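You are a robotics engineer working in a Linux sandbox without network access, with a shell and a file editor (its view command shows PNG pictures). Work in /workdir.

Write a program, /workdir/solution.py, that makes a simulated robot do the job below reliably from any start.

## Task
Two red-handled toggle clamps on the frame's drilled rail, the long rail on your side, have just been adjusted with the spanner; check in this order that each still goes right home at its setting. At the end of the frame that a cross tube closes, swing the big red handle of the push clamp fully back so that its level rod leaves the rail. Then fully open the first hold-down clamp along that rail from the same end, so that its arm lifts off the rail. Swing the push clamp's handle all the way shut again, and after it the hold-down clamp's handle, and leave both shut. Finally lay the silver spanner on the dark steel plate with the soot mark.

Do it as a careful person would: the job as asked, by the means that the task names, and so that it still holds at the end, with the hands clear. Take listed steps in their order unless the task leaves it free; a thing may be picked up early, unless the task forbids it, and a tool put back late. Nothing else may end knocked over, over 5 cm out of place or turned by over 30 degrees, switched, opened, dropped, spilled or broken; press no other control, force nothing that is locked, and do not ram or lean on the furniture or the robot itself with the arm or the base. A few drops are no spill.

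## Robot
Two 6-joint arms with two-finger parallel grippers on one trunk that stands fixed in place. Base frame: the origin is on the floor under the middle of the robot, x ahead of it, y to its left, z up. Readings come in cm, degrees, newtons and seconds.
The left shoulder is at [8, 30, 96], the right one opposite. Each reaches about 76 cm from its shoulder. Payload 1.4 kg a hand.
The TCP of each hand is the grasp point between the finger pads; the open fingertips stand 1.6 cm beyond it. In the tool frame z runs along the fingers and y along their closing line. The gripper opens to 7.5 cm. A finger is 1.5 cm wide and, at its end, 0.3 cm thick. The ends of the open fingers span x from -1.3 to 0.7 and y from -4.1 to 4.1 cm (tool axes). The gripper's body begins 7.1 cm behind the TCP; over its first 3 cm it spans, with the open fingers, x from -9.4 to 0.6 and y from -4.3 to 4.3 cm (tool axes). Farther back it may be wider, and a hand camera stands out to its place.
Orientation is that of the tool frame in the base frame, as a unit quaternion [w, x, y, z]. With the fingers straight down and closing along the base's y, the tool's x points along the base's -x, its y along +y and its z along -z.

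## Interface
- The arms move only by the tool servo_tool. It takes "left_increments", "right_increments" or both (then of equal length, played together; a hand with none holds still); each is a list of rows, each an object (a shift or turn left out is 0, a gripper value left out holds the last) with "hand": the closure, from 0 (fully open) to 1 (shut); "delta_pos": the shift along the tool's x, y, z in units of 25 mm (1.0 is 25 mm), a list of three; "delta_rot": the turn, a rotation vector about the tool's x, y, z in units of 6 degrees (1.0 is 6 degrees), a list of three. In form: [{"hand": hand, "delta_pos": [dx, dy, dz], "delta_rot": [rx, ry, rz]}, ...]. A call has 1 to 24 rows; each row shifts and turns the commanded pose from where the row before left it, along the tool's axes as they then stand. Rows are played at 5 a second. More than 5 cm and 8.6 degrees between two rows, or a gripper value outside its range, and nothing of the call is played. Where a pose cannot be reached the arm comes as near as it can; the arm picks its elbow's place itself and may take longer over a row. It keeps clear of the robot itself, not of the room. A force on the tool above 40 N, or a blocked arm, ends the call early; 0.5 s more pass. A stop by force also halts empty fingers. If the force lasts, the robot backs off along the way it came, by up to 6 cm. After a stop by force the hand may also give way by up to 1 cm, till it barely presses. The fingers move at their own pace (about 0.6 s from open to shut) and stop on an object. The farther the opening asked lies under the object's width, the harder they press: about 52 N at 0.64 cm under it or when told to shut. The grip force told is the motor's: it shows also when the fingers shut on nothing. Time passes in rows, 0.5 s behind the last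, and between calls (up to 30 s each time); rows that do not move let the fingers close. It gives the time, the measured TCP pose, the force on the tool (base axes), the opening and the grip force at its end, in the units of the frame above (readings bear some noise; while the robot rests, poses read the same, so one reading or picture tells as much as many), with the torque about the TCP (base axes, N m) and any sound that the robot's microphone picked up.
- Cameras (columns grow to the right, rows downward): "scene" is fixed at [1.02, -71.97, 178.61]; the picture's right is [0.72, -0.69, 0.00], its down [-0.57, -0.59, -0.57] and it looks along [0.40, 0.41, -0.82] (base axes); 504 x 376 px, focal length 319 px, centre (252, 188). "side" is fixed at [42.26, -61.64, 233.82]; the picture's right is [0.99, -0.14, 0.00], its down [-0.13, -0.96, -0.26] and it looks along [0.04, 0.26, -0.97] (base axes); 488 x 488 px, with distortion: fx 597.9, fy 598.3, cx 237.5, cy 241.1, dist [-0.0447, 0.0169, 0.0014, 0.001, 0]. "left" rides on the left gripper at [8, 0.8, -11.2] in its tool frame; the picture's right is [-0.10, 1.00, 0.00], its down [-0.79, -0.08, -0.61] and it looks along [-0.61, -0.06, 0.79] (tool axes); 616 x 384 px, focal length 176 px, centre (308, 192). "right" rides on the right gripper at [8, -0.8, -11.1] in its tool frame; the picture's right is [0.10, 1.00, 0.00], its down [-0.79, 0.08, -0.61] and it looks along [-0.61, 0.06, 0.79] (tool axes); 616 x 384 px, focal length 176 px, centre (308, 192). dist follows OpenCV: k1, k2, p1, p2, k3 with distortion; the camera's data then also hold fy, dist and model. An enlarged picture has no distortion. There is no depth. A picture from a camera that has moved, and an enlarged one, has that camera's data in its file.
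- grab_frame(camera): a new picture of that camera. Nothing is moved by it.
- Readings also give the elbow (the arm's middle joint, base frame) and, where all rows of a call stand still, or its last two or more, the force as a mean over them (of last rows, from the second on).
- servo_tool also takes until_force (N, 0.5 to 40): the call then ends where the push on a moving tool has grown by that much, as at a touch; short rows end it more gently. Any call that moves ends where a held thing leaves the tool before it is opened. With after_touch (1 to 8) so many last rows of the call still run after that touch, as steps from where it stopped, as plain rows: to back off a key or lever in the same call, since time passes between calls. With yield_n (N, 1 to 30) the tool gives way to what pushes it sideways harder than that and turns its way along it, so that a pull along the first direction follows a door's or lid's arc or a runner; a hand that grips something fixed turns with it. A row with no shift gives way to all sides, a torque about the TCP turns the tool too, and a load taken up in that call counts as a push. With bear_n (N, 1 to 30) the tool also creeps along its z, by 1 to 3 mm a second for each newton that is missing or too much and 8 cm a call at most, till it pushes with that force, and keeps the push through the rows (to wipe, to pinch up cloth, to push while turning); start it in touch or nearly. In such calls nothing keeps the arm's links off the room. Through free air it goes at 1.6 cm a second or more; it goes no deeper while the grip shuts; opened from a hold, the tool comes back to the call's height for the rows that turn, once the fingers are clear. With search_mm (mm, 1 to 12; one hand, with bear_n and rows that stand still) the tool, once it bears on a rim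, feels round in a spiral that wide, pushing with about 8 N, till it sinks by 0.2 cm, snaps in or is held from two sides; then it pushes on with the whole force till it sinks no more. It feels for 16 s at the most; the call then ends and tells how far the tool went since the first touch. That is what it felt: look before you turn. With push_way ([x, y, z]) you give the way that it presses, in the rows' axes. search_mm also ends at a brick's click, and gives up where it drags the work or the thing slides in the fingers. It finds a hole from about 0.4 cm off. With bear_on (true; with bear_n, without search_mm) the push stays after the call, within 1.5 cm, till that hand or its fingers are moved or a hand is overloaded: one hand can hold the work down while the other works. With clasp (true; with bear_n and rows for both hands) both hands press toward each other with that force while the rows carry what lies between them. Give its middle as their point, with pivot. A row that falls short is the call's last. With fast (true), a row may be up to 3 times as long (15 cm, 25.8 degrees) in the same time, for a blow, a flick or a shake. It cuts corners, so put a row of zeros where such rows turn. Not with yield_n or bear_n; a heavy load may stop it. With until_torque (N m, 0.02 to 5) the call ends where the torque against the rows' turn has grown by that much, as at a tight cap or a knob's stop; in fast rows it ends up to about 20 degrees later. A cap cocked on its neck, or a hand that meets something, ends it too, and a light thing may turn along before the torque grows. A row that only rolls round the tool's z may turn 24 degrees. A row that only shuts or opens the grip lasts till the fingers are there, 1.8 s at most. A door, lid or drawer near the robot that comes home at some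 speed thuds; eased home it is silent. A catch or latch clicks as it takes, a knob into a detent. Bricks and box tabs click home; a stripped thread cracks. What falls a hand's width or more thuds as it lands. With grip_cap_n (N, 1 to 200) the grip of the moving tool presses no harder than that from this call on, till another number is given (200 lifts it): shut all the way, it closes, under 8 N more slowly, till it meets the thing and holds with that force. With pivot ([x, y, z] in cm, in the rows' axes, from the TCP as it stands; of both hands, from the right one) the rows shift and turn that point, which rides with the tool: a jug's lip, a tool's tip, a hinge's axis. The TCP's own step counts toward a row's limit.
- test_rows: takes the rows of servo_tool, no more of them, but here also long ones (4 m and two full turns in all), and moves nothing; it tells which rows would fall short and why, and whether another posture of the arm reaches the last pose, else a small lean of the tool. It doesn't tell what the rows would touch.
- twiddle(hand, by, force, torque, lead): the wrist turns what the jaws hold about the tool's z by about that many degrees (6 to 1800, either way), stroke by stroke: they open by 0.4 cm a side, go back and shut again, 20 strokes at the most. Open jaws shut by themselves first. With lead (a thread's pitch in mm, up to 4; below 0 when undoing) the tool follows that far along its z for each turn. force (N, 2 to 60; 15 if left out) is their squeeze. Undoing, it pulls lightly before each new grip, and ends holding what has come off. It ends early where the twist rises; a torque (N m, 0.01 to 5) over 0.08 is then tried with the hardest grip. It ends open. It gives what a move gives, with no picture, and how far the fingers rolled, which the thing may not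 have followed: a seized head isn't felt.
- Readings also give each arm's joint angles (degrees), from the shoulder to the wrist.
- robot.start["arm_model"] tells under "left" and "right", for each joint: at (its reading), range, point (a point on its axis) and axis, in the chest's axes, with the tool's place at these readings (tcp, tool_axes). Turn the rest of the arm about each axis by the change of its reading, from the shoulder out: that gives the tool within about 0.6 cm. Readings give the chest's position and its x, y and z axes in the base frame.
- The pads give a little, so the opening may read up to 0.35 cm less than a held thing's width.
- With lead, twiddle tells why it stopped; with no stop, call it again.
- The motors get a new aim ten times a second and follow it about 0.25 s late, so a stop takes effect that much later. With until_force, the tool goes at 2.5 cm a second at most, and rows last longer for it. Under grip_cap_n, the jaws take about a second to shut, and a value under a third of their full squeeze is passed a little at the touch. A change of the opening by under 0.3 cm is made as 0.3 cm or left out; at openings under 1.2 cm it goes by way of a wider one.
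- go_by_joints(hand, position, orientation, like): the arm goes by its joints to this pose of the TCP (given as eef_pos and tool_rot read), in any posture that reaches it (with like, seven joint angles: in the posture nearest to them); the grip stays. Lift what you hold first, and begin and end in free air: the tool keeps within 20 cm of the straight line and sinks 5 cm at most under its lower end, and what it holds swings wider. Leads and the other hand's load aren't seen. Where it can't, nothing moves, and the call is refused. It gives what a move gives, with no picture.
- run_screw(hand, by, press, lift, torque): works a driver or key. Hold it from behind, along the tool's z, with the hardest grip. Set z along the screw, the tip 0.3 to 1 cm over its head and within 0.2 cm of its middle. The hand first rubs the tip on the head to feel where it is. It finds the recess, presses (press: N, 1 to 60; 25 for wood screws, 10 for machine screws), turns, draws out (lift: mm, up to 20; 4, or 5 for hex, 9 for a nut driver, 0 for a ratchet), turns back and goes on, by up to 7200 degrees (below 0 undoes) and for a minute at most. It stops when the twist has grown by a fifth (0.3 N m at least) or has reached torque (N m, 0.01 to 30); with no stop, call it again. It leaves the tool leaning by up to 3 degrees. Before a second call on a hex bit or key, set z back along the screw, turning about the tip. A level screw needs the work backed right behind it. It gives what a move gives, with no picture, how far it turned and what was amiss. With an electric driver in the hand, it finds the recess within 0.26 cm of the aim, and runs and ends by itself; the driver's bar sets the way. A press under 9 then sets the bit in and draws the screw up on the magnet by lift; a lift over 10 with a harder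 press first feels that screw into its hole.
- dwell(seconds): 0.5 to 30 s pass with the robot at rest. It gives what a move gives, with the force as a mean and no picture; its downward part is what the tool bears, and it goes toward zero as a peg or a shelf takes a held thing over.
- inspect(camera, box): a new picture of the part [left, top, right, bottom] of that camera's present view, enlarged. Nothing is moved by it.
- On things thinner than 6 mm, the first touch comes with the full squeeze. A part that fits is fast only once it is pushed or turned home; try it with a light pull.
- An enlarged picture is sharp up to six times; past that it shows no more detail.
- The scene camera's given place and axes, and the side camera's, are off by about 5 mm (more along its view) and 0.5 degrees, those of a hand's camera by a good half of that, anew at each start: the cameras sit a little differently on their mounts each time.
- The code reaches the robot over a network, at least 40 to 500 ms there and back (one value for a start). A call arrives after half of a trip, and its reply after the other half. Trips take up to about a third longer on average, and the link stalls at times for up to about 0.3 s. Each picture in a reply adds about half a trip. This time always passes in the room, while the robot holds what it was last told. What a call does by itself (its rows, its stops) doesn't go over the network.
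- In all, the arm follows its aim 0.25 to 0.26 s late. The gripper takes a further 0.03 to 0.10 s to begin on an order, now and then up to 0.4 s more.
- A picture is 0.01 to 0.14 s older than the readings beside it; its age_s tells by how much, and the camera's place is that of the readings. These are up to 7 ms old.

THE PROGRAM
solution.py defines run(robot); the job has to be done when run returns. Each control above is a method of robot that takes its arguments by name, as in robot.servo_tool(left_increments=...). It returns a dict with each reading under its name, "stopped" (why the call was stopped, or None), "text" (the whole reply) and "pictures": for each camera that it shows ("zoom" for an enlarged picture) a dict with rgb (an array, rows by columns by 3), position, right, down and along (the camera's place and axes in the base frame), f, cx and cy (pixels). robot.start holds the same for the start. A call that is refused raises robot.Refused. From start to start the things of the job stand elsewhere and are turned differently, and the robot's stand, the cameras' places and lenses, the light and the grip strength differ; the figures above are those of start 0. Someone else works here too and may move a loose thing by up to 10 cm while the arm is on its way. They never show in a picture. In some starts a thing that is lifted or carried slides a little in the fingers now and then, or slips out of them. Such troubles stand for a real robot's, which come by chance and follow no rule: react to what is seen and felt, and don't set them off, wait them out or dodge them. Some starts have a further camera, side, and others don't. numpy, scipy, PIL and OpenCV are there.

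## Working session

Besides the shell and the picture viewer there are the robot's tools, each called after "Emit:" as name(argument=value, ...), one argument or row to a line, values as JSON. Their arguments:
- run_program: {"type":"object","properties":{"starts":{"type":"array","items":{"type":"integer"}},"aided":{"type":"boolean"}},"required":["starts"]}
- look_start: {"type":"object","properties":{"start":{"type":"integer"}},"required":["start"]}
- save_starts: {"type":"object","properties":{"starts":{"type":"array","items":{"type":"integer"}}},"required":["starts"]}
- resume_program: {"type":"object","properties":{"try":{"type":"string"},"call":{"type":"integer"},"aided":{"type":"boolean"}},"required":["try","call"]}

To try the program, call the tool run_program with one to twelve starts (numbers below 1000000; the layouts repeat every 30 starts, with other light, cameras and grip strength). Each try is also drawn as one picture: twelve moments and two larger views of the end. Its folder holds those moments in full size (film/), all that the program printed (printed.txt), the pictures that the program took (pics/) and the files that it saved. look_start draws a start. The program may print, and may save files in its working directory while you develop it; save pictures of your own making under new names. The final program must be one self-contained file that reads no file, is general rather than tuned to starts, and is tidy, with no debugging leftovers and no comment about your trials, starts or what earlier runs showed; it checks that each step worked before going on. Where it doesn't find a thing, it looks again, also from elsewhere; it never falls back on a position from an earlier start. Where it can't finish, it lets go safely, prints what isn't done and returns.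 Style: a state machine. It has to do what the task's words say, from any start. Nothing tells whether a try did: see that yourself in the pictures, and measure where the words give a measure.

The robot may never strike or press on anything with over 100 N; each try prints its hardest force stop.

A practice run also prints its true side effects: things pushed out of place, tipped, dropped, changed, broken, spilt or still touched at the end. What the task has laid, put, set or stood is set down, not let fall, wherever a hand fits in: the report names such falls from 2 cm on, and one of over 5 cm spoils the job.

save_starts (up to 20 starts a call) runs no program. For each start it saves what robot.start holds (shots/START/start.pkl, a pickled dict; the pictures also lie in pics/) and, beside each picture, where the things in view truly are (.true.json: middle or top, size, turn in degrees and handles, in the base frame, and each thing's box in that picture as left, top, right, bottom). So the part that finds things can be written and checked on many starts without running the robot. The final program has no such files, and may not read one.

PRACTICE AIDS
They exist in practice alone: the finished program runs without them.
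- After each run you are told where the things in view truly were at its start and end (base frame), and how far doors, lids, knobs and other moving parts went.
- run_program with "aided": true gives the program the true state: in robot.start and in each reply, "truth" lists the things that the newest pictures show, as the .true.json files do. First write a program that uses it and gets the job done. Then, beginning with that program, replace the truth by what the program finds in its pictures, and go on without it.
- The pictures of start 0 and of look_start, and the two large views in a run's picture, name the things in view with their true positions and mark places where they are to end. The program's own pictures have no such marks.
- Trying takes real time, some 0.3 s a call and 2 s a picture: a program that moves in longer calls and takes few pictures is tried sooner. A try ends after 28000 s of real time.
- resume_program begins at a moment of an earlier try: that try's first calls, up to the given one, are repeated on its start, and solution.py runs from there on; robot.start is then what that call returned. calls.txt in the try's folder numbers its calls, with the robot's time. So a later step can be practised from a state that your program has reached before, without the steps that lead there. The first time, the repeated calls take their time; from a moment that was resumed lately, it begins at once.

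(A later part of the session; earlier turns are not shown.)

```bash
cd /workdir/dev; cat src/30_view.py src/32_fit.py
```

```text
# ---------------------------------------------------------------------------------------------
# Seeing the clamps
# ---------------------------------------------------------------------------------------------

class View:
    """A picture and its camera's pose. A hand camera's view also holds the arm's joint readings."""

    def __init__(self, name, picture, joints=None):
        self.name, self.joints = name, joints
        self.rgb = np.asarray(picture['rgb'], np.float32)
        self.given = pose_of(picture['position'], np.array([picture[k] for k in ('right', 'down', 'along')]).T)
        self.pose = self.given
        self.f = picture['f']
        self.centre = np.array([picture['cx'], picture['cy']]) - 0.5
        self.size = np.array(self.rgb.shape[1::-1])
        r, g, b = cv2.split(cv2.GaussianBlur(self.rgb, (0, 0), 0.6))
        self.red = (r - np.maximum(g, b) - np.abs(g - b)) / (r + 25)

    def lens(self, points):
        """Pixels of points in the camera's frame."""
        return self.centre + self.f * points[..., :2] / np.maximum(points[..., 2:], 1e-3)

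    def project(self, points):
        return self.lens(carry(np.linalg.inv(self.pose), points))

    def holds(self, pixels):
        return ((pixels > 1) & (pixels < self.size - 2)).all(-1)

    def shows(self, pixels):
        """Which pixels lie in the picture and beside the gripper."""
        return self.holds(pixels) & ((self.joints is None) | beside_gripper((pixels - self.centre) / self.f))

    def at_height(self, pixels, z):
        """Where the rays through those pixels that look down meet a level plane."""
        rays = np.c_[(pixels - self.centre) / self.f, np.ones(len(pixels))] @ self.pose[:3, :3].T
        rays = rays[rays[:, 2] < 0]
        return origin(self.pose) + rays * ((z - origin(self.pose)[2]) / rays[:, 2:])

    def red_spots(self):
        _, _, stats, centres = cv2.connectedComponentsWithStats((self.red > RED).astype(np.uint8))
        areas = stats[1:, cv2.CC_STAT_AREA]
        return centres[1:][[i for i in np.argsort(-areas)[:24] if areas[i] >= 6]]


def beside_gripper(slopes):
    """Whether a hand camera's rays (right and down, over along) pass the wedge that the gripper fills."""
    return np.abs(slopes[..., 0]) > np.minimum(2 * slopes[..., 1] + 0.65, 0.8)


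def sample(image, pixels):
    return cv2.remap(image, np.clip(pixels, -9, 9999).astype(np.float32), None, cv2.INTER_LINEAR,
                     borderMode=cv2.BORDER_REPLICATE)


def silhouette(pixels, count=48):
    """Evenly spaced points round a convex body, as blends of its vertices, and their outward normals."""
    ring = cv2.convexHull(pixels.astype(np.float32), returnPoints=False)[:, 0]
    sides = pixels[np.roll(ring, -1)] - pixels[ring]
    run = np.r_[0, np.cumsum(norm(sides))]
    share, side = np.modf(np.interp((np.arange(count) + 0.5) / count * run[-1], run, np.arange(len(run))))
    side = side.astype(int)
    blend = np.zeros((count, len(pixels)))
    blend[np.arange(count), ring[side]] = 1 - share
    blend[np.arange(count), np.roll(ring, -1)[side]] += share
    return blend, sides[side, ::-1] * [1, -1] / norm(sides[side])[:, None]


def red_edges(view, pixels, normals, reach):
    """How far along each normal the nearest edge from red to not red lies; inf where there is none."""
    steps = np.linspace(-reach, reach, 41)
    profile = sample(view.red, pixels[:, None] + steps[:, None] * normals[:, None])
    profile = profile - np.clip(0.5 * profile.max(1, keepdims=True), RED, 0.3)
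    falls = (profile[:, :-1] > 0) & (profile[:, 1:] <= 0)
    places = steps[:-1] + (steps[1] - steps[0]) * profile[:, :-1] / np.maximum(-np.diff(profile), 1e-6)
    places = np.where(falls, places, np.inf)
    return places[np.arange(len(places)), np.abs(places).argmin(1)]


def match_outline(view, outline, normals, leaps, tolerance):
    """Finds a grip's outline where expected or a leap away: offsets along the normals, and their weights."""
    size = np.sqrt(cv2.contourArea(outline.astype(np.float32)))
    found = []
    for leap in np.r_[[[0, 0]], leaps]:
        offsets = red_edges(view, outline + leap, normals, 2 + 0.3 * size)
        weights = np.exp(-(offsets / (0.7 + tolerance * size)) ** 2)
        found.append((np.where(weights > 0, offsets, 0) + normals @ leap, weights))
    return max(found, key=lambda match: match[1].sum())


@dataclass
class Fit:
    """How the jig (shift and turn in the camera's frame) and one handle's angle differ from what was expected."""
    change: np.ndarray
    covariance: np.ndarray
    matches: dict


def fit_grips(views, sight, covariance, angles, target):
    """Lays the grips' outlines on those in one camera's views, the nearest first.

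    sight is the jig's expected pose in the camera's frame; the target's handle may turn as well.
    """
    def vertices(clamp, change):
        return carry(motion(change) @ sight, clamp.vertices(angles[clamp] + change[6] * (clamp is target)))

    change, prior, terms = np.zeros(7), np.linalg.inv(covariance), {}
    spots = {view: view.red_spots() for view in views}
    for sweep, clamp in product(range(5), sorted(angles, key=lambda clamp: norm(vertices(clamp, change)).min())):
        points = np.array([vertices(clamp, change + step) for step in 0.01 * np.eye(8, 7, -1)])
        for view in views:
            terms.pop((clamp, view), None)
            pixels = view.lens(points)
            if (view.holds if clamp is target else view.shows)(pixels[0]).mean() < 0.6 or points[0, :, 2].min() < 3:
                continue
            blend, normals = silhouette(pixels[0])
            outline, flow = blend @ pixels[0], blend @ (pixels[1:] - pixels[0]) / 0.01
            drift = flow.mean(1)
            scatter = drift.T @ np.linalg.solve(prior + sum(term[0] for term in terms.values()), drift) + np.eye(2)
            leaps = spots[view] - outline.mean(0)
            likely = (leaps @ np.linalg.inv(scatter) * leaps).sum(1) < (16 if sweep < 2 else 0)
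            offsets, weights = match_outline(view, outline, normals, leaps[likely], 0.15 if sweep < 2 else 0.05)
            noise = np.hypot(0.5, 0.04 * view.f / points[0, :, 2].mean())
            slopes = (flow * normals).sum(-1)
            weighted = slopes * weights * np.clip(4 * weights.mean() - 1.4, 0, 1) / (8 * noise ** 2)
            terms[clamp, view] = weighted @ slopes.T, weighted @ (offsets + change @ slopes), weights.mean()
        covariance = np.linalg.inv(prior + sum(term[0] for term in terms.values()))
        change = covariance @ sum((term[1] for term in terms.values()), np.zeros(7))
    matches = {clamp: max(terms.get((clamp, view), (0, 0, 0))[2] for view in views) for clamp in angles}
    return Fit(change, covariance, matches)


def read_angle(view, sight, covariance, clamp):
    """A handle's angle, its variance and how well the grip's outline matches there."""
    def match(angle):
        pixels = view.lens(carry(sight, clamp.vertices(angle)))
        blend, normals = silhouette(pixels)
        return match_outline(view, blend @ pixels, normals, np.zeros((0, 2)), 0.15)[1].sum()

    guess = max(np.arange(0, clamp.travel + 2, 2), key=match)
    fit = fit_grips([view], sight, block_diag(covariance, 25), {clamp: guess}, clamp)
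    return guess + fit.change[6], fit.covariance[6, 6], fit.matches[clamp]


class Calibration:
    """Kalman filter for the jig's place, how each camera sits on its mount and the joints' offsets."""

    def __init__(self, jig, cameras, models):
        spreads = {'jig': (4, 4, 8)}
        spreads.update({name: (0.5, 0.5, 1.0, 0.5, 0.5, 0.5) for name in cameras})
        spreads.update({side: (0.3, 0.3, 0.6, 0.3, 0.3, 0.3, 1, 1, 1, 3, 3, 3.5) for side in models})
        ends = np.cumsum([len(spread) for spread in spreads.values()])
        self.slots = {name: slice(end - len(spreads[name]), end) for name, end in zip(spreads, ends)}
        self.state = np.r_[origin(jig)[:2], bearing(jig[:3, X]), np.zeros(ends[-1] - 3)]
        self.covariance = np.diag(np.concatenate(list(spreads.values())) ** 2)
        self.models = models

    def jig(self, step=0):
        x, y, yaw = (self.state + step)[self.slots['jig']]
        return shift(x, y) @ turn(Z, yaw)

    def offsets(self, side):
        return self.state[self.slots[side]][6:]

    def camera(self, view, step=0):
        errors = (self.state + step)[self.slots[view.name]]
        pose = view.given @ motion(errors)
        if view.joints is None:
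            return pose
        true, read = self.models[view.name].forward(np.array([view.joints + errors[6:], view.joints]))
        return true @ np.linalg.inv(read) @ pose

    def expect(self, view):
        """The jig's pose in the view's camera frame, its covariance and how it changes with the state."""
        sight, *moved = [np.linalg.inv(self.camera(view, step)) @ self.jig(step)
                         for step in 0.01 * np.eye(len(self.state) + 1, len(self.state), -1)]
        slopes = np.array([gap(pose @ np.linalg.inv(sight), np.eye(4)) for pose in moved]).T / 0.01
        play = np.repeat((0.02, 0.01) if view.joints is None else (0.1, 0.2), 3)
        return sight, slopes @ self.covariance @ slopes.T + np.diag(play ** 2), slopes

    def observe(self, views, angles, least, target=None):
        """Learns from one camera's views, if their grips match well enough; tells how well each matches."""
        sight, covariance, slopes = self.expect(views[0])
        fit = fit_grips(views, sight, block_diag(covariance, 1 if angles.get(target) else 0.01), angles, target)
        change = fit.change[:6]
        if sum(fit.matches.values()) < least or change @ np.linalg.solve(covariance, change) > 40:
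            return dict.fromkeys(angles, 0)
        gain = self.covariance @ slopes.T @ np.linalg.inv(covariance)
        self.state = self.state + gain @ change
        self.covariance = self.covariance - gain @ (covariance - fit.covariance[:6, :6]) @ gain.T
        return fit.matches


def guess_jig(view):
    """Poses of the jig that put two red spots on the two clamps' grips, those that explain most spots first."""
    grips = np.array([clamp.vertices(0).mean(0) for clamp in CLAMPS])
    spots = view.at_height(view.red_spots(), grips[:, 2].mean())
    spots = spots[norm(spots[:, :2]) < 160]
    slack = 2.5 if view.joints is None else 6
    guesses = []
    for first, second in permutations(spots, 2):
        jig = turn(Z, bearing(second - first) - bearing(grips[1] - grips[0]))
        jig = shift(*((first + second) / 2 - carry(jig, grips[:2]).mean(0))[:2]) @ jig
        misses = norm(carry(jig, grips)[:, None] - spots).min(1)
        if misses[0] < slack and origin(np.linalg.inv(jig))[0] < 0:
            guesses.append((np.minimum(misses, 2.5 * slack).sum(), jig))
    return [jig for _, jig in sorted(guesses, key=lambda guess: guess[0])[:3]]
```

```bash
cd /workdir/dev; cat src/40_bench.py src/50_kinematics.py src/52_room.py
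```

```text
# ---------------------------------------------------------------------------------------------
# Seeing the spanner and the plate. Places and directions in a top view are complex numbers.
# ---------------------------------------------------------------------------------------------

SCALE = 5  # pixels to a cm in a top view


def line(start, end, weight):
    """Rows of place, direction and weight along a straight edge."""
    places = np.linspace(start, end, int(abs(end - start) * SCALE))
    return np.c_[places, np.gradient(places), np.full(len(places), weight / len(places))]


def arc(centre, radius, first, last, weight):
    spokes = radius * np.exp(1j * np.radians(np.linspace(first, last, 40)))
    return np.c_[centre + spokes, 1j * spokes, np.full(len(spokes), weight / len(spokes))]


def rectangle(length, width, weight):
    corners = (length * np.array([1, -1, -1, 1]) + 1j * width * np.array([1, 1, -1, -1])) / 2
    return np.concatenate([line(a, b, weight / 4) for a, b in zip(corners, np.roll(corners, -1))])


@dataclass(frozen=True, eq=False)
class Shape:
    """A flat thing: its edges, where it is bluer or less blue than the bench, and the score that it should reach."""
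    name: str
    edges: np.ndarray
    blue: np.ndarray
    good: float


SPANNER = Shape('spanner',
                np.concatenate([arc(-9.3, 1.37, 40, 320, 0.15), arc(-9.3, 0.93, 0, 351, 0.15),
                                arc(9.1, 1.9, 60, 300, 0.25),
                                *[line(-7.8 + 0.8 * side, 4.5 + 0.8 * side, 0.175) for side in (1j, -1j)],
                                *[line(4.5 + 0.85 * side, 7.2 + 1.1 * side, 0.05) for side in (1j, -1j)]]),
                np.zeros((0, 3), complex), good=0.5)
PLATE = Shape('plate', rectangle(15, 9, 0.5), np.r_[rectangle(13.4, 7.4, 0.5), rectangle(16.6, 10.6, -0.5)], good=0.5)


def patch(middle, reach):
    """Nine points that span the bench round a pose."""
    return carry(middle, np.array(list(product((-1, 0, 1), (-1, 0, 1), (0,)))) * [*reach, 0])


def stencil(places, values):
    reach = 12 * SCALE
    pixels = np.round(places * SCALE) + reach * (1 + 1j)
    image = np.zeros((2 * reach + 1, 2 * reach + 1), np.float32)
    np.add.at(image, (pixels.imag.astype(int), pixels.real.astype(int)), values)
    return image


def top_view(view, middle, reach):
    """Maps of the bench round a pose: the edges' doubled directions, and how much bluer than the bench it is."""
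    x, y = np.meshgrid(*(np.arange(-side * SCALE, side * SCALE + 1) / SCALE for side in reach))
    pixels = view.project(carry(middle, np.dstack([x, y, np.full_like(x, 0.5)])))
    seen = cv2.erode(view.holds(pixels).astype(np.uint8), np.ones((5, 5))) > 0
    colours = np.log(cv2.GaussianBlur(sample(view.rgb, pixels), (0, 0), 0.8) + 20)
    slope_y, slope_x = np.gradient(colours, axis=(0, 1))
    edges = ((slope_x + 1j * slope_y) ** 2).mean(-1)
    edges /= np.abs(edges) + 0.025 ** 2
    blue = colours[..., 2] - colours[..., 0]
    light = seen * colours[..., 0]
    blue = np.clip((blue - np.median(blue[light >= np.percentile(light, 80)])) / 0.12, 0, 1)
    return (np.dstack([edges.real, edges.imag, blue]) * seen[..., None]).astype(np.float32)


def find_shape(view, shape, middle, reach, yaws=range(0, 360, 3)):
    """The score and pose of the shape's best match within reach (along x and y) of a pose on the bench."""
    maps = top_view(view, middle, np.add(reach, 12))
    places, ways, weights = shape.edges.T
    found = []
    for yaw in yaws:
        turned = np.exp(1j * np.radians(yaw))
        across = -weights * (turned * ways / np.abs(ways)) ** 2
        pattern = np.dstack([stencil(turned * places, across.real), stencil(turned * places, across.imag),
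                             stencil(turned * shape.blue[:, 0], shape.blue[:, 2].real)])
        _, score, _, pixel = cv2.minMaxLoc(cv2.matchTemplate(maps, pattern, cv2.TM_CCORR))
        found.append((score, middle @ shift(*np.divide(pixel, SCALE) - reach) @ turn(Z, yaw)))
    return max(found, key=lambda match: match[0])


# ---------------------------------------------------------------------------------------------
# The arms
# ---------------------------------------------------------------------------------------------

# Balls (x, y, z, radius) that cover each link, in its own frame.
UPPER_ARM = np.array([(0, 0, 13, 4.5), (0, 0, 20, 4.5), (0, 0, 26.4, 5)])
FOREARM = np.array([(-5, 0, 4, 4.5), (-6, 0, 9, 3.7), (-6, 0, 14, 3.5), (-6, 0, 19, 3.5), (-6, 0, 24.5, 4)])
WRIST = np.array([(0, 0, 7.4, 3.7), (-6.5, 0, 7.4, 3.7)])
PALM = np.array([(-4.4, 0, -12.5, 3.3), (3.5, 0, -12.4, 1.3), (8.7, 0, -12.3, 2.2),
                 *[(x, y, -7.5, 2.7) for x in (-8, -2) for y in (-3.6, 0, 3.6)]])
FINGERS = np.array([(x, side * y, z, r) for side in (-1, 1)
                    for x, y, z, r in ((-0.3, 2.3, 0.7, 1.0), (-1.1, 2.6, -1.5, 1.7), (-5, 3, -3.6, 1.7))])
STIFFNESS = np.array([80, 80, 80, 10, 10, 10])  # N m per radian
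LEAST_BEND = 8


class Kinematics:
    """Closed-form model of one arm: a yaw joint, three pitch joints, wrist yaw and roll.

    offsets are the true joint angles less their readings.
    """

    def __init__(self, start, side):
        model = start['arm_model'][side]
        at, axes, points, ranges = (np.delete(np.array(model[k], float), 2, 0)
                                    for k in ('at', 'axis', 'point', 'range'))
        chest = np.array(start['chest position'])
        points, tcp = points + chest, np.array(model['tcp']) + chest
        mirror = np.sign(axes[0][2])
        sign, zero = np.array([mirror, 1, 1, 1, mirror, mirror]), np.array([0, 0, 0, 0, 90, 0])
        frames = self.frames((at - zero) * sign)
        self.base = points[0]
        self.links = [frames[i].T @ (points[i + 1] - points[i]) * [i < 3, 0, 1] for i in range(4)]
        self.links.append(frames[5].T @ (tcp - points[3] - frames[3] @ self.links[3]))
        self.ranges = np.sort((ranges.T - zero) * sign, axis=0) + [[1], [-1]]
        self.ranges[0, 2] = LEAST_BEND - np.degrees(np.arctan2(self.links[2][0], self.links[2][2]))
        self.offsets = np.zeros(6)

    def limited(self, q):
        return np.clip(q, *self.ranges + self.offsets)

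    @staticmethod
    def frames(q):
        out, frame = [], np.eye(3)
        for i, axis in enumerate((Z, Y, Y, Y, X, Z)):
            frame = frame @ about(axis, q[..., i])
            out.append(frame)
        return out

    def chain(self, q):
        """Places of the shoulder, elbow, wrist pitch joint, wrist centre and TCP, and the links' axes."""
        frames, places, place = self.frames(q), [], self.base
        for frame, link in zip(frames[:4] + frames[5:], self.links):
            place = place + frame @ link
            places.append(place)
        return places, frames

    def forward(self, q):
        places, frames = self.chain(q)
        return pose_of(places[-1], frames[-1])

    def inverse(self, pose):
        """Elbow-up joint angles of poses, and how many degrees they stay inside the joints' ranges."""
        shoulder, upper, fore, wrist, hand = self.links
        centre = origin(pose) - pose[..., :3, :3] @ hand - self.base
        yaw = bearing(centre)
        local = about(Z, -yaw) @ pose[..., :3, :3]
        pitch = np.arctan2(local[..., 0, 2], local[..., 2, 2])
        side = -np.arcsin(np.clip(local[..., 1, 2], -1, 1))
        roll = np.arctan2(local[..., 1, 0], local[..., 1, 1])
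        out = norm(centre[..., :2]) - shoulder[0] - wrist[2] * np.sin(pitch)
        up = centre[..., 2] - shoulder[2] - wrist[2] * np.cos(pitch)
        a, b, span = norm(upper), norm(fore), np.hypot(out, up)
        bend = np.arccos(np.clip((span ** 2 - a * a - b * b) / (2 * a * b), -1, 1))
        lean = np.arctan2(out, up) - np.arctan2(b * np.sin(bend), a + b * np.cos(bend))
        first = lean - np.arctan2(upper[0], upper[2])
        second = lean + bend - np.arctan2(fore[0], fore[2]) - first
        q = wrap(np.degrees(np.stack([np.radians(yaw), first, second, pitch - first - second, side, roll], -1)))
        room = np.minimum(q - self.offsets - self.ranges[0], self.ranges[1] + self.offsets - q).min(-1)
        return q, room - 10 * np.maximum(span - a - b, 0)

    def pushing(self, pose, force):
        """The pose to command so that the soft joints exert that force (N) while the tool is at pose."""
        q = self.inverse(pose)[0]
        places, frames = self.chain(q)
        axes = np.array([frame[:, axis] for frame, axis in zip(frames, (Z, Y, Y, Y, X, Z))])
        levers = (places[4] - [self.base, *places[:4], places[3]]) / 100
        return self.forward(self.limited(q + np.degrees(np.cross(axes, levers) @ force / STIFFNESS)))

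    def balls(self, q):
        """The balls of the upper arm, forearm, wrist, palm and fingers, in that order."""
        places, frames = self.chain(q)
        parts = (UPPER_ARM, 0, 1), (FOREARM, 1, 2), (WRIST, 2, 3), (PALM, 4, 5), (FINGERS, 4, 5)
        centres = np.concatenate([carry(pose_of(places[i], frames[k]), part[:, :3]) for part, i, k in parts], -2)
        radii = np.concatenate([part[:, 3:] for part, _, _ in parts])
        return np.concatenate([centres, np.broadcast_to(radii, centres.shape[:-1] + (1,))], -1)


class Room:
    """What one arm has to keep clear of. Till the jig is found, that is everything ahead that is as low as it."""

    def __init__(self, model, jig, balls):
        self.model, self.jig, self.balls = model, jig, balls

    def distance(self, points):
        """From the jig and from what stands on the bench."""
        if self.jig is None:
            return box_distance(points, UNKNOWN_BOXES)
        return box_distance(carry(np.linalg.inv(self.jig), points), JIG_BOXES)

    def clearance(self, q, touching=False):
        """The arm's least distance from anything; touching lets the fingers meet the bench and the handles."""
        balls = self.model.balls(q)
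        inner, outer = balls[..., :len(UPPER_ARM) + 3, :], balls[..., len(UPPER_ARM) + 2:, :]
        points, hand = outer[..., :3], slice(-len(PALM) - len(FINGERS), None)
        free = np.minimum(points[..., 2] - BENCH, ball_distance(points, self.balls))
        if touching:
            free[..., -len(FINGERS):] = np.inf
        free[..., hand] = np.minimum(free[..., hand], ball_distance(points[..., hand, :], inner))
        free = np.minimum(free, np.minimum(self.distance(points), box_distance(points, ROBOT_BOXES)))
        wrist = balls[..., len(UPPER_ARM) + len(FOREARM), :3] - self.model.base
        from_yaw_axis = (wrist * about(Z, q[..., 0])[..., X]).sum(-1)
        return np.minimum((free - outer[..., 3]).min(-1), from_yaw_axis - 4)

    def strain(self, poses, touching=False, spare=3):
        """0 for poses with joint range and clearance to spare, 1 or more for those that can't be taken."""
        q, room = self.model.inverse(poses)
        strain = np.clip(1 - room / 16, 0, 9) ** 2
        near = room > -5
        strain[near] += np.clip(1 - self.clearance(q[near], touching) / spare, 0, 9) ** 2
        return strain

    def route(self, start, goal):
        """Joint angles along the clearest short way: straight, or with the arm raised or drawn in on the way."""
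        lifts = np.array([(0, -shoulder, elbow, 0, 0, 0) for shoulder, elbow in
                          ((0, 0), (10, 0), (25, 0), (45, 0), (30, 30), (60, 50), (0, -20), (10, -45))])
        ends = self.clearance(np.array([start, goal]))
        wanted = np.interp(np.arange(40), [0, 4, 35, 39], np.minimum([ends[0], 5, 5, ends[1]], 5))
        best = None
        for first, last in product(start + lifts, goal + lifts):
            corners = self.model.limited(np.array([start, first, last, goal]))
            corners[1:3, 2] = np.maximum(corners[1:3, 2], 35)
            run = np.r_[0, np.cumsum(np.abs(np.diff(corners, axis=0)).max(1) + 1e-6)]
            way = np.stack([np.interp(np.linspace(0, run[-1], 40), run, joint) for joint in corners.T], -1)
            lack = np.maximum(wanted - self.clearance(way), 0).max()
            if best is None or lack + run[-1] / 200 < best[0]:
                best = lack + run[-1] / 200, corners, way
        _, corners, way = best
        if self.clearance(way).min() < min(0.5, ends.min() - 0.5):
            raise Setback('no free way for the arm')
        return np.concatenate([np.linspace(a, b, int(np.abs(b - a).max() / 4) + 2)[1:]
                               for a, b in zip(corners, corners[1:])])
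```

```bash
cd /workdir/dev; cat src/54_arm.py src/60_strokes.py src/65_transfer.py
```

```text
class Arm:
    """Moves one arm. Poses are true ones, but for commanded, which is in terms of the readings."""

    def __init__(self, robot, side):
        self.robot, self.side = robot, side
        self.model = Kinematics(robot.start, side)
        self.outward = np.sign(self.model.base[1])
        self.commanded = self.read(robot.start)
        self.first_view = View(side, robot.start['pictures'][side], self.joints)
        self.camera = np.linalg.inv(self.commanded) @ self.first_view.given

    def read(self, reply):
        quaternion = np.roll(reply[f'{self.side}_tool_rot'], -1)
        pose = pose_of(reply[f'{self.side}_eef_pos'], Rotation.from_quat(quaternion).as_matrix())
        self.joints, self.opening = self.model.inverse(pose)[0], reply[f'{self.side}_grip_width']
        return pose

    @property
    def q(self):
        return self.joints + self.model.offsets

    @property
    def pose(self):
        return self.model.forward(self.q)

    @property
    def aim(self):
        return self.model.forward(self.model.inverse(self.commanded)[0] + self.model.offsets)

    def servo(self, rows, **options):
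        reply = self.robot.servo_tool(**{f'{self.side}_increments': rows}, **options)
        pose = self.read(reply)
        cut_short = 'out of reach' in reply['text']
        if not reply['stopped'] and not cut_short:
            return True
        self.commanded = pose
        if not reply['stopped']:
            # Only a stop makes the commanded pose the measured one; here it has to be asked for.
            with suppress(self.robot.Refused):
                self.read(self.robot.go_by_joints(hand=self.side, position=reply[f'{self.side}_eef_pos'],
                                                  orientation=reply[f'{self.side}_tool_rot'],
                                                  like=reply[f'{self.side}_joint angles']))
        return False

    def play(self, poses, pace=4.5):
        """Commands the poses one after another, at most pace cm a row; tells whether all rows ran."""
        rows, trail = [], [self.commanded]
        for q in self.model.limited(self.model.inverse(np.array(poses))[0]):
            step = gap(self.model.forward(q - self.model.offsets), trail[-1])
            count = int(max(norm(step[:3]) / pace, norm(step[3:]) / min(4 * pace, 8))) + 1
            for _ in range(count):
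                inward = trail[-1][:3, :3].T / count
                rows.append({'delta_pos': (inward @ step[:3] / 2.5).tolist(),
                             'delta_rot': (inward @ step[3:] / 6).tolist()})
                trail.append(nudged(trail[-1], step / count))
        for first in range(0, len(rows), 24):
            if not self.servo(rows[first:first + 24]):
                return False
            self.commanded = trail[min(first + 24, len(rows))]
        return True

    def move(self, poses, pace=4.5):
        if not self.play(poses, pace):
            raise Setback(f'the {self.side} arm was stopped on its way')

    def settle(self, pose, within=0.2):
        """Goes straight to a pose nearby, and makes up for what friction and sag leave undone."""
        for attempt in range(5):
            miss = gap(pose, self.pose)
            aim = nudged(self.aim, miss * (0.8 if attempt else 1))
            if norm(miss[:3]) < within and norm(miss[3:]) < 10 * within or norm(origin(aim - pose)) > 2:
                return
            self.move([aim], pace=1.2)

    def touch_down(self, pose):
        """Lowers the tool onto the surface expected at the pose, till the soft arm stays well above its aim."""
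        self.settle(shift(z=1.5) @ pose, within=0.3)
        for _ in range(14):
            self.move([shift(z=-0.4) @ self.aim])
            if self.pose[2, 3] - self.aim[2, 3] > 1.3 or self.pose[2, 3] < pose[2, 3] - 1.5:
                return

    def set_fingers(self, opening, force=200):
        self.servo([{'hand': 1 - opening / 7.5}, {}, {}], grip_cap_n=force)

    def relax(self):
        """Takes the load off whatever the hand holds or presses on."""
        self.play([self.pose], pace=2)


# ---------------------------------------------------------------------------------------------
# Working a clamp
# ---------------------------------------------------------------------------------------------

STAND_OFF = 6.0
FINGER_PLAY = 2.6


@dataclass
class Stroke:
    """One way to hold a clamp's grip while it goes from start to end.

    With roll 0 the fingers pinch the grip's sides and may pivot on them, from the first pitch to the last.
    With roll 90 they clasp its top and underside and turn with it.
    """
    clamp: Clamp
    start: float
    end: float
    at: float
    heading: float
    roll: float
    pitches: tuple = None

    def tool(self, angle):
        """The tool's pose in the jig's frame."""
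        grip = self.clamp.grip(angle) @ shift(self.at)
        if self.roll:
            return grip @ turn(Z, self.heading) @ turn(Y, -90) @ turn(Z, self.roll)
        first, last = self.pitches
        pitch = first + (last - first) * np.clip((angle - self.start) / (self.end - self.start), 0, 1)
        return pose_of(origin(grip), about(Z, self.heading) @ about(Y, 90 + pitch))

    def width(self):
        """The fingers' opening on the grip; it is wider where they pinch it askew."""
        _, width, height = np.max(self.clamp.sections, 0)
        return height if self.roll else width + 3.3 * np.tan(np.radians(abs(self.heading)))


def possible_strokes(clamp, start, end, stiff):
    """Strokes with how awkward each is. Only a deep, straight clasp gets a handle over its dead centre."""
    if stiff:
        return [(Stroke(clamp, start, end, 1.4, heading, roll), abs(heading) / 60)
                for heading, roll in product((-20, -10, 0, 10, 20), (-90, 90))]
    pitches = range(0, 61, 10)
    return [(Stroke(clamp, start, end, clamp.pinch_at * lever, heading, 0, (first, last)),
             1 - lever + abs(heading) / 12 + (abs(first - 35) + abs(last - 35) + abs(first - last)) / 300)
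            for lever, heading, first, last in product((1, 0.75, 0.55), (-20, -10, 0, 10, 20), pitches, pitches)
            if abs(first - last) <= abs(end - start) / 2]


def lever_over(arm, stroke, jig, force):
    """Turns the clasped grip through the clamp's stiff part while the hand pushes the same way."""
    sense = np.sign(stroke.end - stroke.start)
    offset = gap(arm.pose, jig @ stroke.tool(stroke.start))
    for share in (0.25, 0.5, 0.75, 1):
        angle = stroke.start + share * (stroke.end - stroke.start)
        pose = nudged(jig @ stroke.tool(angle), offset)
        way = origin(jig @ stroke.tool(angle + sense)) - origin(jig @ stroke.tool(angle))
        aim = arm.model.pushing(pose, min(1.5 * share, 1) * force * way / norm(way))
        if not arm.play([aim] * 3, pace=2) or arm.opening < stroke.width() / 2:
            return


def swing(arm, stroke, jig, most):
    """Leads the held grip along its arc, pushing harder where it lags; tells whether it came to a stand."""
    sense = np.sign(stroke.end - stroke.start)
    offset = gap(arm.pose, jig @ stroke.tool(stroke.start))
    hinge = origin(jig @ pose_of(stroke.clamp.hinge)) + offset[:3]
    axis = jig[:3, Y] * stroke.clamp.sense * sense
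    angle, force, step, stalls = stroke.start, 1.0, 8, 0
    for _ in range(45):
        spoke = np.cross(axis, np.cross(origin(arm.pose) - hinge, axis))
        way = np.cross(axis, spoke) / norm(spoke)
        lead = np.clip(angle + sense * step, -step, stroke.clamp.travel + step)
        pose = nudged(jig @ stroke.tool(lead), offset)
        if not arm.play([arm.model.pushing(pose, force * way)] * 2, pace=2):
            most -= 1
        now = origin(arm.pose) - hinge
        gain = np.degrees(np.arctan2(now @ way, now @ spoke / norm(spoke)))
        angle += sense * gain
        stalls = stalls + 1 if force >= most and gain < 1.5 else 0
        if stalls == 2 or sense * (angle - stroke.end) > 20 or arm.opening < stroke.width() / 2:
            break
        force = np.clip(force + 2 * (1 - gain / step), 0, most)
    return stalls == 2


# ---------------------------------------------------------------------------------------------
# Moving the spanner
# ---------------------------------------------------------------------------------------------

PLATE_THICKNESS = 0.4
CARRY_HEIGHT = 3.0
HOVER_HEIGHT = 6.0
SPANNER_SPINE = np.linspace((-9.2, 0, 0.5), (9.2, 0, 0.5), 7)


@dataclass
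class Transfer:
    """A grip on the spanner (the tool's pose in its frame) and the spanner's poses on its way."""
    grip: np.ndarray
    way: np.ndarray
    cost: float


def spanner_grips():
    """Grips across the shank and how awkward each is. Leaning the hand and gripping off the middle add reach."""
    leans, offsets = (-25, -12, 0, 12, 22, 30, 36, 42), (-5, -3, 0, 2, 4, 5.5)
    end, lean, behind = np.array(list(product((0, 180), leans, offsets))).T
    grips = turn(Z, end) @ shift(-behind) @ turn(Y, 180 - lean) @ shift(-0.2, 0, -1.6)
    return grips, (lean / 70) ** 2 + (behind / 8) ** 2


def crowding(room, poses):
    """Like Room.strain, for the spanner itself."""
    points = carry(poses, SPANNER_SPINE)
    free = np.minimum(room.distance(points), box_distance(points, ROBOT_BOXES)).min(-1)
    return np.clip(1 - (free - 1) / 3, 0, 2) ** 2


def carrying_way(room, grip, start, end):
    """The cost and poses of a low way that stays over the bench and clear of what lies on it.

    A spanner that reaches under the robot's chest is drawn out before it is lifted.
    """
    to_jig = np.linalg.inv(room.jig)
    first, last = (np.r_[origin(pose), bearing(pose[:3, X])] for pose in to_jig @ [start, end])
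    twist, high = wrap(last[3] - first[3]), BENCH + CARRY_HEIGHT
    covered = box_distance(carry(start, SPANNER_SPINE), ROBOT_BOXES).min() < 3
    ways, costs = [], []
    for turned, share, ahead, inward, drawn in product((twist, twist - np.copysign(360, twist)), (0, 0.5, 1),
                                                       (0.2, 0.5, 0.8), (5, 9, 13), (0, 5)):
        via = np.array([first[0] + ahead * (last[0] - first[0]), BENCH_EDGE - inward, high, first[3] + share * turned])
        out = first[:2] + drawn * (via - first)[:2] / norm((via - first)[:2])
        lifted = (*out, first[2] + 0.3, first[3]) if covered else (*first[:2], high, first[3])
        corners = [(*out, high, first[3]), via, (*last[:2], high, first[3] + turned)]
        x, y, z, yaw = np.concatenate([[lifted], *np.linspace(corners[:2], corners[1:], 10, axis=1)]).T
        ways.append(room.jig @ shift(x, y, z) @ turn(Z, yaw))
        costs.append(np.hypot(np.diff(x), np.diff(y)).sum() / 150 + drawn / 15 + abs(inward - 9) / 100)
    ways = np.array(ways)
    crowded = crowding(room, ways[:, 1:])
    costs = costs + room.strain(ways @ grip, touching=True).max(1) + crowded.max(1) + crowded.mean(1)
    return costs.min(), np.r_[[start], ways[costs.argmin()], [end]]


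def plan_transfer(room, spanner, targets, drawbacks):
    """The best way to bring the spanner to one of the target poses with a single grip, if there is one."""
    def strain(poses, height):
        return np.maximum(room.strain(poses, touching=True), room.strain(shift(z=height) @ poses, touching=True))

    grips, awkward = spanner_grips()
    picking = strain(spanner @ grips, HOVER_HEIGHT)
    twists = np.abs(wrap(bearing(targets[:, :3, X]) - bearing(spanner[:3, X])))
    options = []
    for grip, cost in zip(grips[picking < 1], (picking + awkward)[picking < 1]):
        placing = strain(targets @ grip, CARRY_HEIGHT)
        costs = np.where(placing < 1, cost + placing + drawbacks + crowding(room, targets) + twists / 900, np.inf)
        options.append((costs.min(), grip, targets[costs.argmin()]))
    plans = []
    for cost, grip, target in sorted(options, key=lambda option: option[0])[:10]:
        detour, way = carrying_way(room, grip, spanner, target)
        if np.isfinite(cost) and room.strain(way @ grip, touching=True).max() < 1:
            plans.append(Transfer(grip, way, cost + detour / 2))
    return min(plans, key=lambda plan: plan.cost, default=None)


def onto_plate(room, spanner, plate):
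    """A transfer to the plate's middle, lengthwise if it can be; a far plate may be met a little short."""
    short, yaw = np.array(list(product((0, 1, 2), range(0, 360, 10)))).T
    back = (room.model.base - origin(plate)) * [1, 1, 0]
    targets = pose_of(short[:, None] * back / norm(back)) @ plate @ shift(z=PLATE_THICKNESS) @ turn(Z, yaw)
    return plan_transfer(room, spanner, targets, (short / 2.5) ** 2 + 0.2 * np.sin(np.radians(yaw)) ** 2)


def onto_open_bench(room, spanner, plate):
    """A transfer to where the hand has room for another grip, with the spanner pointing away from the arm."""
    along, inward, yaw = np.array(list(product(range(-36, 9, 3), (7, 10, 13), range(0, 360, 20)))).T
    targets = room.jig @ shift(along, BENCH_EDGE - inward, BENCH) @ turn(Z, yaw)
    reach = origin(targets) - room.model.base
    drawbacks = (((norm(reach[:, :2]) - 48) / 12) ** 2 + 2 * (norm(origin(targets - plate)) < 19)
                 + 2 * np.sin(np.radians(bearing(targets[:, :3, X]) - bearing(reach))) ** 2)
    return plan_transfer(room, spanner, targets[drawbacks < 3], drawbacks[drawbacks < 3])


def next_transfer(room, spanner, plate):
    """Straight to the plate, unless that is so strained that changing grip on the way is easier."""
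    direct = onto_plate(room, spanner, plate)
    if direct and direct.cost < 1:
        return direct
    first = onto_open_bench(room, spanner, plate)
    second = first and onto_plate(room, first.way[-1], plate)
    if second and (not direct or max(first.cost, second.cost) + 0.5 < direct.cost):
        return first
    if not direct:
        raise Setback('the hand cannot bring the spanner to the plate')
    return direct
```

```bash
cd /workdir/dev; cat src/70_cell.py
```

```text
# ---------------------------------------------------------------------------------------------
# The robot in its work cell
# ---------------------------------------------------------------------------------------------

REST_POSTURES = np.array([(yaw, *shape, 0, 0) for yaw in range(-90, 91, 15)
                          for shape in ((-35, 110, 45), (-60, 150, 5))], float)
LOOKING_POSTURES = np.random.default_rng(0).uniform((-80, -55, 30, -75, -75, -108), (80, 85, 160, 80, 75, 108),
                                                    (40000, 6))


class Cell:
    """The robot together with what it knows of the jig."""

    def __init__(self, robot):
        self.robot = robot
        self.arms = [Arm(robot, 'right'), Arm(robot, 'left')]
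        self.cameras = {name: View(name, picture) for name, picture in robot.start['pictures'].items()
                        if name not in ('right', 'left')}
        self.calibration = None
        self.calibrated = set()
        self.angles = dict.fromkeys(CLAMPS, 0.0)
        self.shut_sights = {}
        self.eyes = defaultdict(list)
        self.efforts, self.misses = Counter(), Counter()

    @property
    def jig(self):
        return self.calibration and self.calibration.jig()

    # Getting about

    def room(self, arm, angles=None, alone=False):
        balls = [other.model.balls(other.q) for other in self.arms if other is not arm and not alone]
        if self.calibration:
            handles = np.concatenate([clamp.balls((angles or self.angles)[clamp]) for clamp in CLAMPS[:4]])
            balls.append(np.c_[carry(self.jig, handles[:, :3]), handles[:, 3]])
        return Room(arm.model, self.jig, np.concatenate(balls))

    def travel(self, arm, pose):
        way = self.room(arm).route(arm.q, arm.model.inverse(pose)[0])
        arm.move(arm.model.forward(np.r_[way, way[-1:]]))

    def lift(self, arm):
        """Takes the hand up to the clamps' height, after a step aside that frees it from whatever is near."""
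        arm.set_fingers(2)
        steps = np.array([length * about(Z, way)[:, X] for length, way in product((0, 4, 8), range(0, 360, 20))])
        rise = (0, 0, max(99 - arm.pose[2, 3], 0))
        ways = pose_of(np.r_[np.linspace(steps / 5, steps, 5), np.linspace(steps, steps + rise, 6)]) @ arm.pose
        costs = self.room(arm).strain(ways, spare=5).mean(0) + norm(steps) / 100
        if not any(arm.play(ways[:, choice]) for choice in np.argsort(costs)[:5]):
            raise Setback(f'the {arm.side} hand does not come free')

    def rest(self, arm, points, always=False):
        """Folds the arm up where it hides the points least, unless it is out of the cameras' way as it is."""
        def openness(q):
            lines = [np.linspace(points, origin(camera.pose), 50).reshape(-1, 3) for camera in self.cameras.values()]
            gaps = [np.clip(ball_distance(line, arm.model.balls(q)).min(-1), -5, 5) for line in lines]
            return sum(gap * (1 if name == 'scene' else 0.2) for name, gap in zip(self.cameras, gaps))

        if always or openness(arm.q) < 3:
            poses = arm.model.forward(REST_POSTURES)
            costs = (20 * self.room(arm).strain(poses) - openness(REST_POSTURES) + norm(REST_POSTURES - arm.q) / 100
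                     + (arm.outward * REST_POSTURES[:, 0] < 0))
            self.travel(arm, poses[costs.argmin()])

    def make_way(self, arm):
        """Folds the other arm away to its own side."""
        for other in self.arms:
            if other is not arm and (other.outward * other.q[0] < 20 or other.q[1] > -20):
                self.travel(other, other.model.forward(np.r_[30 * other.outward, REST_POSTURES[0, 1:]]))

    def viewpoints(self, arm, points):
        """For each of LOOKING_POSTURES, the hand camera's place and which of the points it shows."""
        cameras, view = arm.model.forward(LOOKING_POSTURES) @ arm.camera, arm.first_view
        seen = carry(np.linalg.inv(cameras), points)
        inside = view.holds(view.lens(seen * [1.25, 1.25, 1])) & view.shows(view.lens(seen) + [0, 0.08 * view.f])
        return origin(cameras), inside & (seen[..., 2] > 8)

    def take_viewpoint(self, arm, merits):
        postures = LOOKING_POSTURES[np.argsort(-merits)[:500]]
        postures = postures[self.room(arm).clearance(postures) > 5]
        if not len(postures):
            raise Setback(f'the {arm.side} hand has no place to look from')
        self.travel(arm, arm.model.forward(postures[0]))

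    def staleness(self, eyes, thing):
        """For each place, how often the thing has been looked at from near there."""
        return sum(norm(eyes - eye) < 12 for eye in self.eyes[thing][-4:])

    def peer(self, arm, points, thing):
        """A view from close over the points, from a fresh place."""
        eyes, shown = self.viewpoints(arm, points)
        lines = eyes - points.mean(0)
        self.take_viewpoint(arm, 5 * shown.mean(1) + 3 * lines[:, 2] / norm(lines) - np.abs(norm(lines) - 26) / 20
                            - norm(LOOKING_POSTURES - arm.q) / 400 - self.staleness(eyes, thing))
        view = self.whole_view(arm.side)
        self.eyes[thing].append(origin(view.pose))
        return view

    # Taking pictures

    def view_of(self, name, picture):
        view = View(name, picture, next((arm.joints for arm in self.arms if arm.side == name), None))
        if self.calibration:
            view.pose = self.calibration.camera(view)
        return view

    def whole_view(self, name):
        """A new picture; a fixed camera's is taken as an enlargement, which has no distortion."""
        if name not in self.cameras:
            return self.view_of(name, self.robot.grab_frame(camera=name)['pictures'][name])
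        box = [0, 0, *self.cameras[name].size.tolist()]
        return self.view_of(name, self.robot.inspect(camera=name, box=box)['pictures']['zoom'])

    def enlarge(self, view, points):
        """A sharp view of the part of a camera's view that holds the points; none if it holds none."""
        pixels = view.project(points)
        if not view.holds(pixels).any():
            return []
        low, high = np.maximum(pixels.min(0) - 15, 0), np.minimum(pixels.max(0) + 15, view.size)
        reply = self.robot.inspect(camera=view.name, box=[int(n) for n in (*low, *high)])
        return [self.view_of(view.name, reply['pictures']['zoom'])]

    def grip_points(self, clamp, angles=None):
        """Points of the clamp's grip at these angles, or all along its travel."""
        angles = np.linspace(0, clamp.travel, 5) if angles is None else np.atleast_1d(angles)
        return carry(self.jig, clamp.vertices(angles)[:, [0, 3, 24, 27, 36]].reshape(-1, 3))

    # Learning where things are

    def observe(self, views, least, target=None):
        matches = self.calibration.observe(views, self.angles, least, target)
        for arm in self.arms:
            arm.model.offsets = self.calibration.offsets(arm.side)
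        return matches

    def find_jig(self, views):
        """Starts the calibration from the guess at the jig that matches most grips in the views."""
        best = 1.4
        for jig in [jig for view in views for jig in guess_jig(view)]:
            calibration = Calibration(jig, self.cameras, {arm.side: arm.model for arm in self.arms})
            score = sum(sum(calibration.observe([view], self.angles, 1.4).values()) for view in views)
            if score > best:
                best, self.calibration = score, calibration
        return self.calibration is not None

    def calibrate(self, arm):
        """Looks at the grips from postures that differ much, to learn the arm's offsets."""
        if arm in self.calibrated:
            return
        grips = np.array([self.grip_points(clamp, angle).mean(0) for clamp, angle in self.angles.items()])
        eyes, shown = self.viewpoints(arm, grips)
        ranges = np.where(shown, norm(grips - eyes[:, None]), np.inf)
        fitting = ((ranges < 65).sum(1) >= 4) & (ranges.min(1) < 28) & (eyes[:, 2] > grips[:, 2].max() + 6)
        novelty, good = 1 / (1 + norm(LOOKING_POSTURES - arm.q)) + shown.sum(1), 0
        arm.set_fingers(2)
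        for look in range(14):
            self.take_viewpoint(arm, fitting * novelty)
            view = self.whole_view(arm.side)
            good += any(self.observe([view], 2).values())
            if good == 8:
                break
            apart = norm((LOOKING_POSTURES - arm.q) * [2, 1, 1, 1, 1, 0.7])
            novelty = np.minimum(novelty, apart) if look else apart
        if good < 4:
            raise Setback(f"the {arm.side} hand's camera does not show the clamps where they should be")
        self.calibrated.add(arm)

    def note_shut_clamps(self):
        """Notes how each fixed camera sees the shut handles; later angles are measured from that."""
        for arm in self.arms:
            self.rest(arm, np.r_[self.grip_points(PUSH, 0), self.grip_points(HOLD, 0)])
        for camera, clamp in product(self.cameras.values(), (PUSH, HOLD)):
            for view in self.enlarge(camera, self.grip_points(clamp)):
                self.observe([view], 0.6, clamp)
                sight, covariance, _ = self.calibration.expect(view)
                covariance = block_diag(covariance, 0) + np.diag([0.1, 0.1, 0, 0, 0, 0, 0.01])
                fit = fit_grips([view], sight, covariance, {clamp: 0}, None)
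                if fit.matches[clamp] > 0.5:
                    self.shut_sights[view.name, clamp] = motion(fit.change) @ sight

    def look_from_the_side(self, arm, clamp):
        """Reads the handle's angle with the hand's camera, from along the line of its hinge."""
        points = self.grip_points(clamp)
        eyes, shown = self.viewpoints(arm, points)
        lines = eyes - points.mean(0)
        self.take_viewpoint(arm, 5 * shown.mean(1) + 3 * np.abs(lines @ self.jig[:3, Y]) / norm(lines)
                            - np.abs(norm(lines) - 20) / 20 - self.staleness(eyes, clamp))
        whole = self.whole_view(arm.side)
        self.eyes[clamp].append(origin(whole.pose))
        return [read_angle(view, *self.calibration.expect(view)[:2], clamp) for view in self.enlarge(whole, points)]

    def measure(self, arm, clamp, expected):
        """Looks how far the handle is open: with the fixed cameras, and with the hand's if they leave doubt."""
        for each in self.arms:
            self.rest(each, self.grip_points(clamp, expected))
        steady = np.diag(np.repeat((0.03, 0.005), 3) ** 2)
        readings = [read_angle(view, self.shut_sights[name, clamp], steady, clamp)
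                    for name, camera in self.cameras.items() if (name, clamp) in self.shut_sights
                    for view in self.enlarge(camera, self.grip_points(clamp))]
        for _ in range(3):
            if not any(match > 0.6 and variance < 4 for _, variance, match in readings):
                readings += self.look_from_the_side(arm, clamp)
        angles, variances, matches = np.reshape(readings, (-1, 3)).T
        if not any(matches > 0.45):
            raise Setback(f"the {clamp.name}'s handle is not in sight")
        trusted = matches > max(0.45, matches.max() - 0.25)
        self.angles[clamp] = float(np.clip(np.average(angles, weights=trusted / variances), 0, clamp.travel))

    def bench_guesses(self, arm, shape, hint):
        """Where to look for a thing: where it was last, where the fixed cameras show it, then all along the bench."""
        if hint is not None:
            yield hint
        middle = self.jig @ shift(*SIDE_BENCH, BENCH)
        stations = middle @ shift(SIDE_BENCH_REACH[0] * np.array([0, -0.6, 0.6]))
        self.rest(arm, origin(stations))
        found = [find_shape(view, shape, middle, SIDE_BENCH_REACH) for camera in self.cameras.values()
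                 for view in self.enlarge(camera, patch(middle, np.add(SIDE_BENCH_REACH, 4)))]
        yield from (pose for _, pose in sorted(found, key=lambda match: -match[0]))
        yield from np.r_[stations, stations]

    def locate(self, arm, shape, hint=None):
        """The thing's pose on the bench, as the hand's camera sees it from close above."""
        self.eyes[shape].clear()
        for guess in self.bench_guesses(arm, shape, hint):
            for _ in range(2):
                middle = pose_of((*origin(guess)[:2], BENCH), self.jig[:3, :3])
                whole = self.peer(arm, patch(middle, (10, 10)), shape)
                view, = self.enlarge(whole, patch(middle, (16, 16))) or [whole]
                score, guess = find_shape(view, shape, middle, (13, 13))
                if score < shape.good:
                    break
                if norm(origin(guess - middle)) < 5:
                    return guess
        raise Setback(f'the {shape.name} is not in sight')

    # Working a clamp

    def plan_stroke(self, clamp, start, end, stiff):
        strokes, awkward = zip(*possible_strokes(clamp, start, end, stiff))
        angles = np.linspace(start, max(end, 0), 6)
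        tools = self.jig @ np.array([stroke.tool(angles) for stroke in strokes])
        costs = []
        for arm in self.arms:
            rooms = [self.room(arm, {**self.angles, clamp: angle}, alone=True) for angle in angles]
            strains = [room.strain(tools[:, i], touching=True) for i, room in enumerate(rooms)]
            strains += [rooms[i].strain(tools[:, i] @ shift(z=-STAND_OFF), touching=True) for i in (0, -1)]
            worst = np.max(strains, 0)
            misses = np.array([self.misses[arm, clamp, stroke.heading, stroke.roll] for stroke in strokes])
            cost = worst + np.mean(strains, 0) + awkward + 0.15 * misses + 0.4 * (arm not in self.calibrated)
            costs.append(np.where(worst < 1.3, cost, np.inf))
        side, choice = np.unravel_index(np.argmin(costs), np.shape(costs))
        if np.isinf(costs[side][choice]):
            raise Setback(f"neither hand reaches the {clamp.name}'s handle")
        return self.arms[side], strokes[choice]

    def approach(self, arm, stroke):
        """Brings the open fingers before the grip and takes a last look at it."""
        arm.set_fingers(stroke.width() + FINGER_PLAY)
        self.travel(arm, self.jig @ stroke.tool(stroke.start) @ shift(z=-STAND_OFF))
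        view = self.whole_view(arm.side)
        self.observe([view] + self.enlarge(view, self.grip_points(stroke.clamp, stroke.start)), 0.6, stroke.clamp)

    def take_hold(self, arm, stroke, squeeze):
        """Shuts the fingers round the grip; tells whether they hold something of its width."""
        tool = self.jig @ stroke.tool(stroke.start)
        arm.settle(tool @ shift(z=-STAND_OFF + 1), within=0.4)
        arm.settle(tool)
        arm.set_fingers(0, squeeze)
        return -0.4 < arm.opening - stroke.width() < (0.3 if stroke.roll else 0.6)

    def work(self, clamp, goal):
        """Moves the handle toward the goal with one hold on it, lets go and looks where it stands.

        Tells whether the hand pushed the handle till it went no farther.
        """
        start, brink = self.angles[clamp], clamp.stiff
        stiff = brink > 0 and start < (brink - 2 if goal else brink + 9)
        effort = min(self.efforts[clamp, goal, stiff], 3)
        end = goal if not stiff else brink + 11 + 2 * effort if goal else -10 - 2 * effort
        arm, stroke = self.plan_stroke(clamp, start, end, stiff)
        self.make_way(arm)
        self.calibrate(arm)
        self.approach(arm, stroke)
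        stalled = False
        try:
            if self.take_hold(arm, stroke, 200 if stiff else 32 + 6 * effort):
                self.efforts[clamp, goal, stiff] += 1
                if stiff:
                    lever_over(arm, stroke, self.jig, 7 + 2 * effort)
                else:
                    stalled = swing(arm, stroke, self.jig, 8 + effort)
        finally:
            arm.relax()
            arm.set_fingers(stroke.width() + FINGER_PLAY)
            arm.move([arm.pose @ shift(z=-STAND_OFF)], pace=1.5)
        self.measure(arm, clamp, max(end, 0))
        self.misses[arm, clamp, stroke.heading, stroke.roll] += abs(self.angles[clamp] - start) < 3
        return stalled
```

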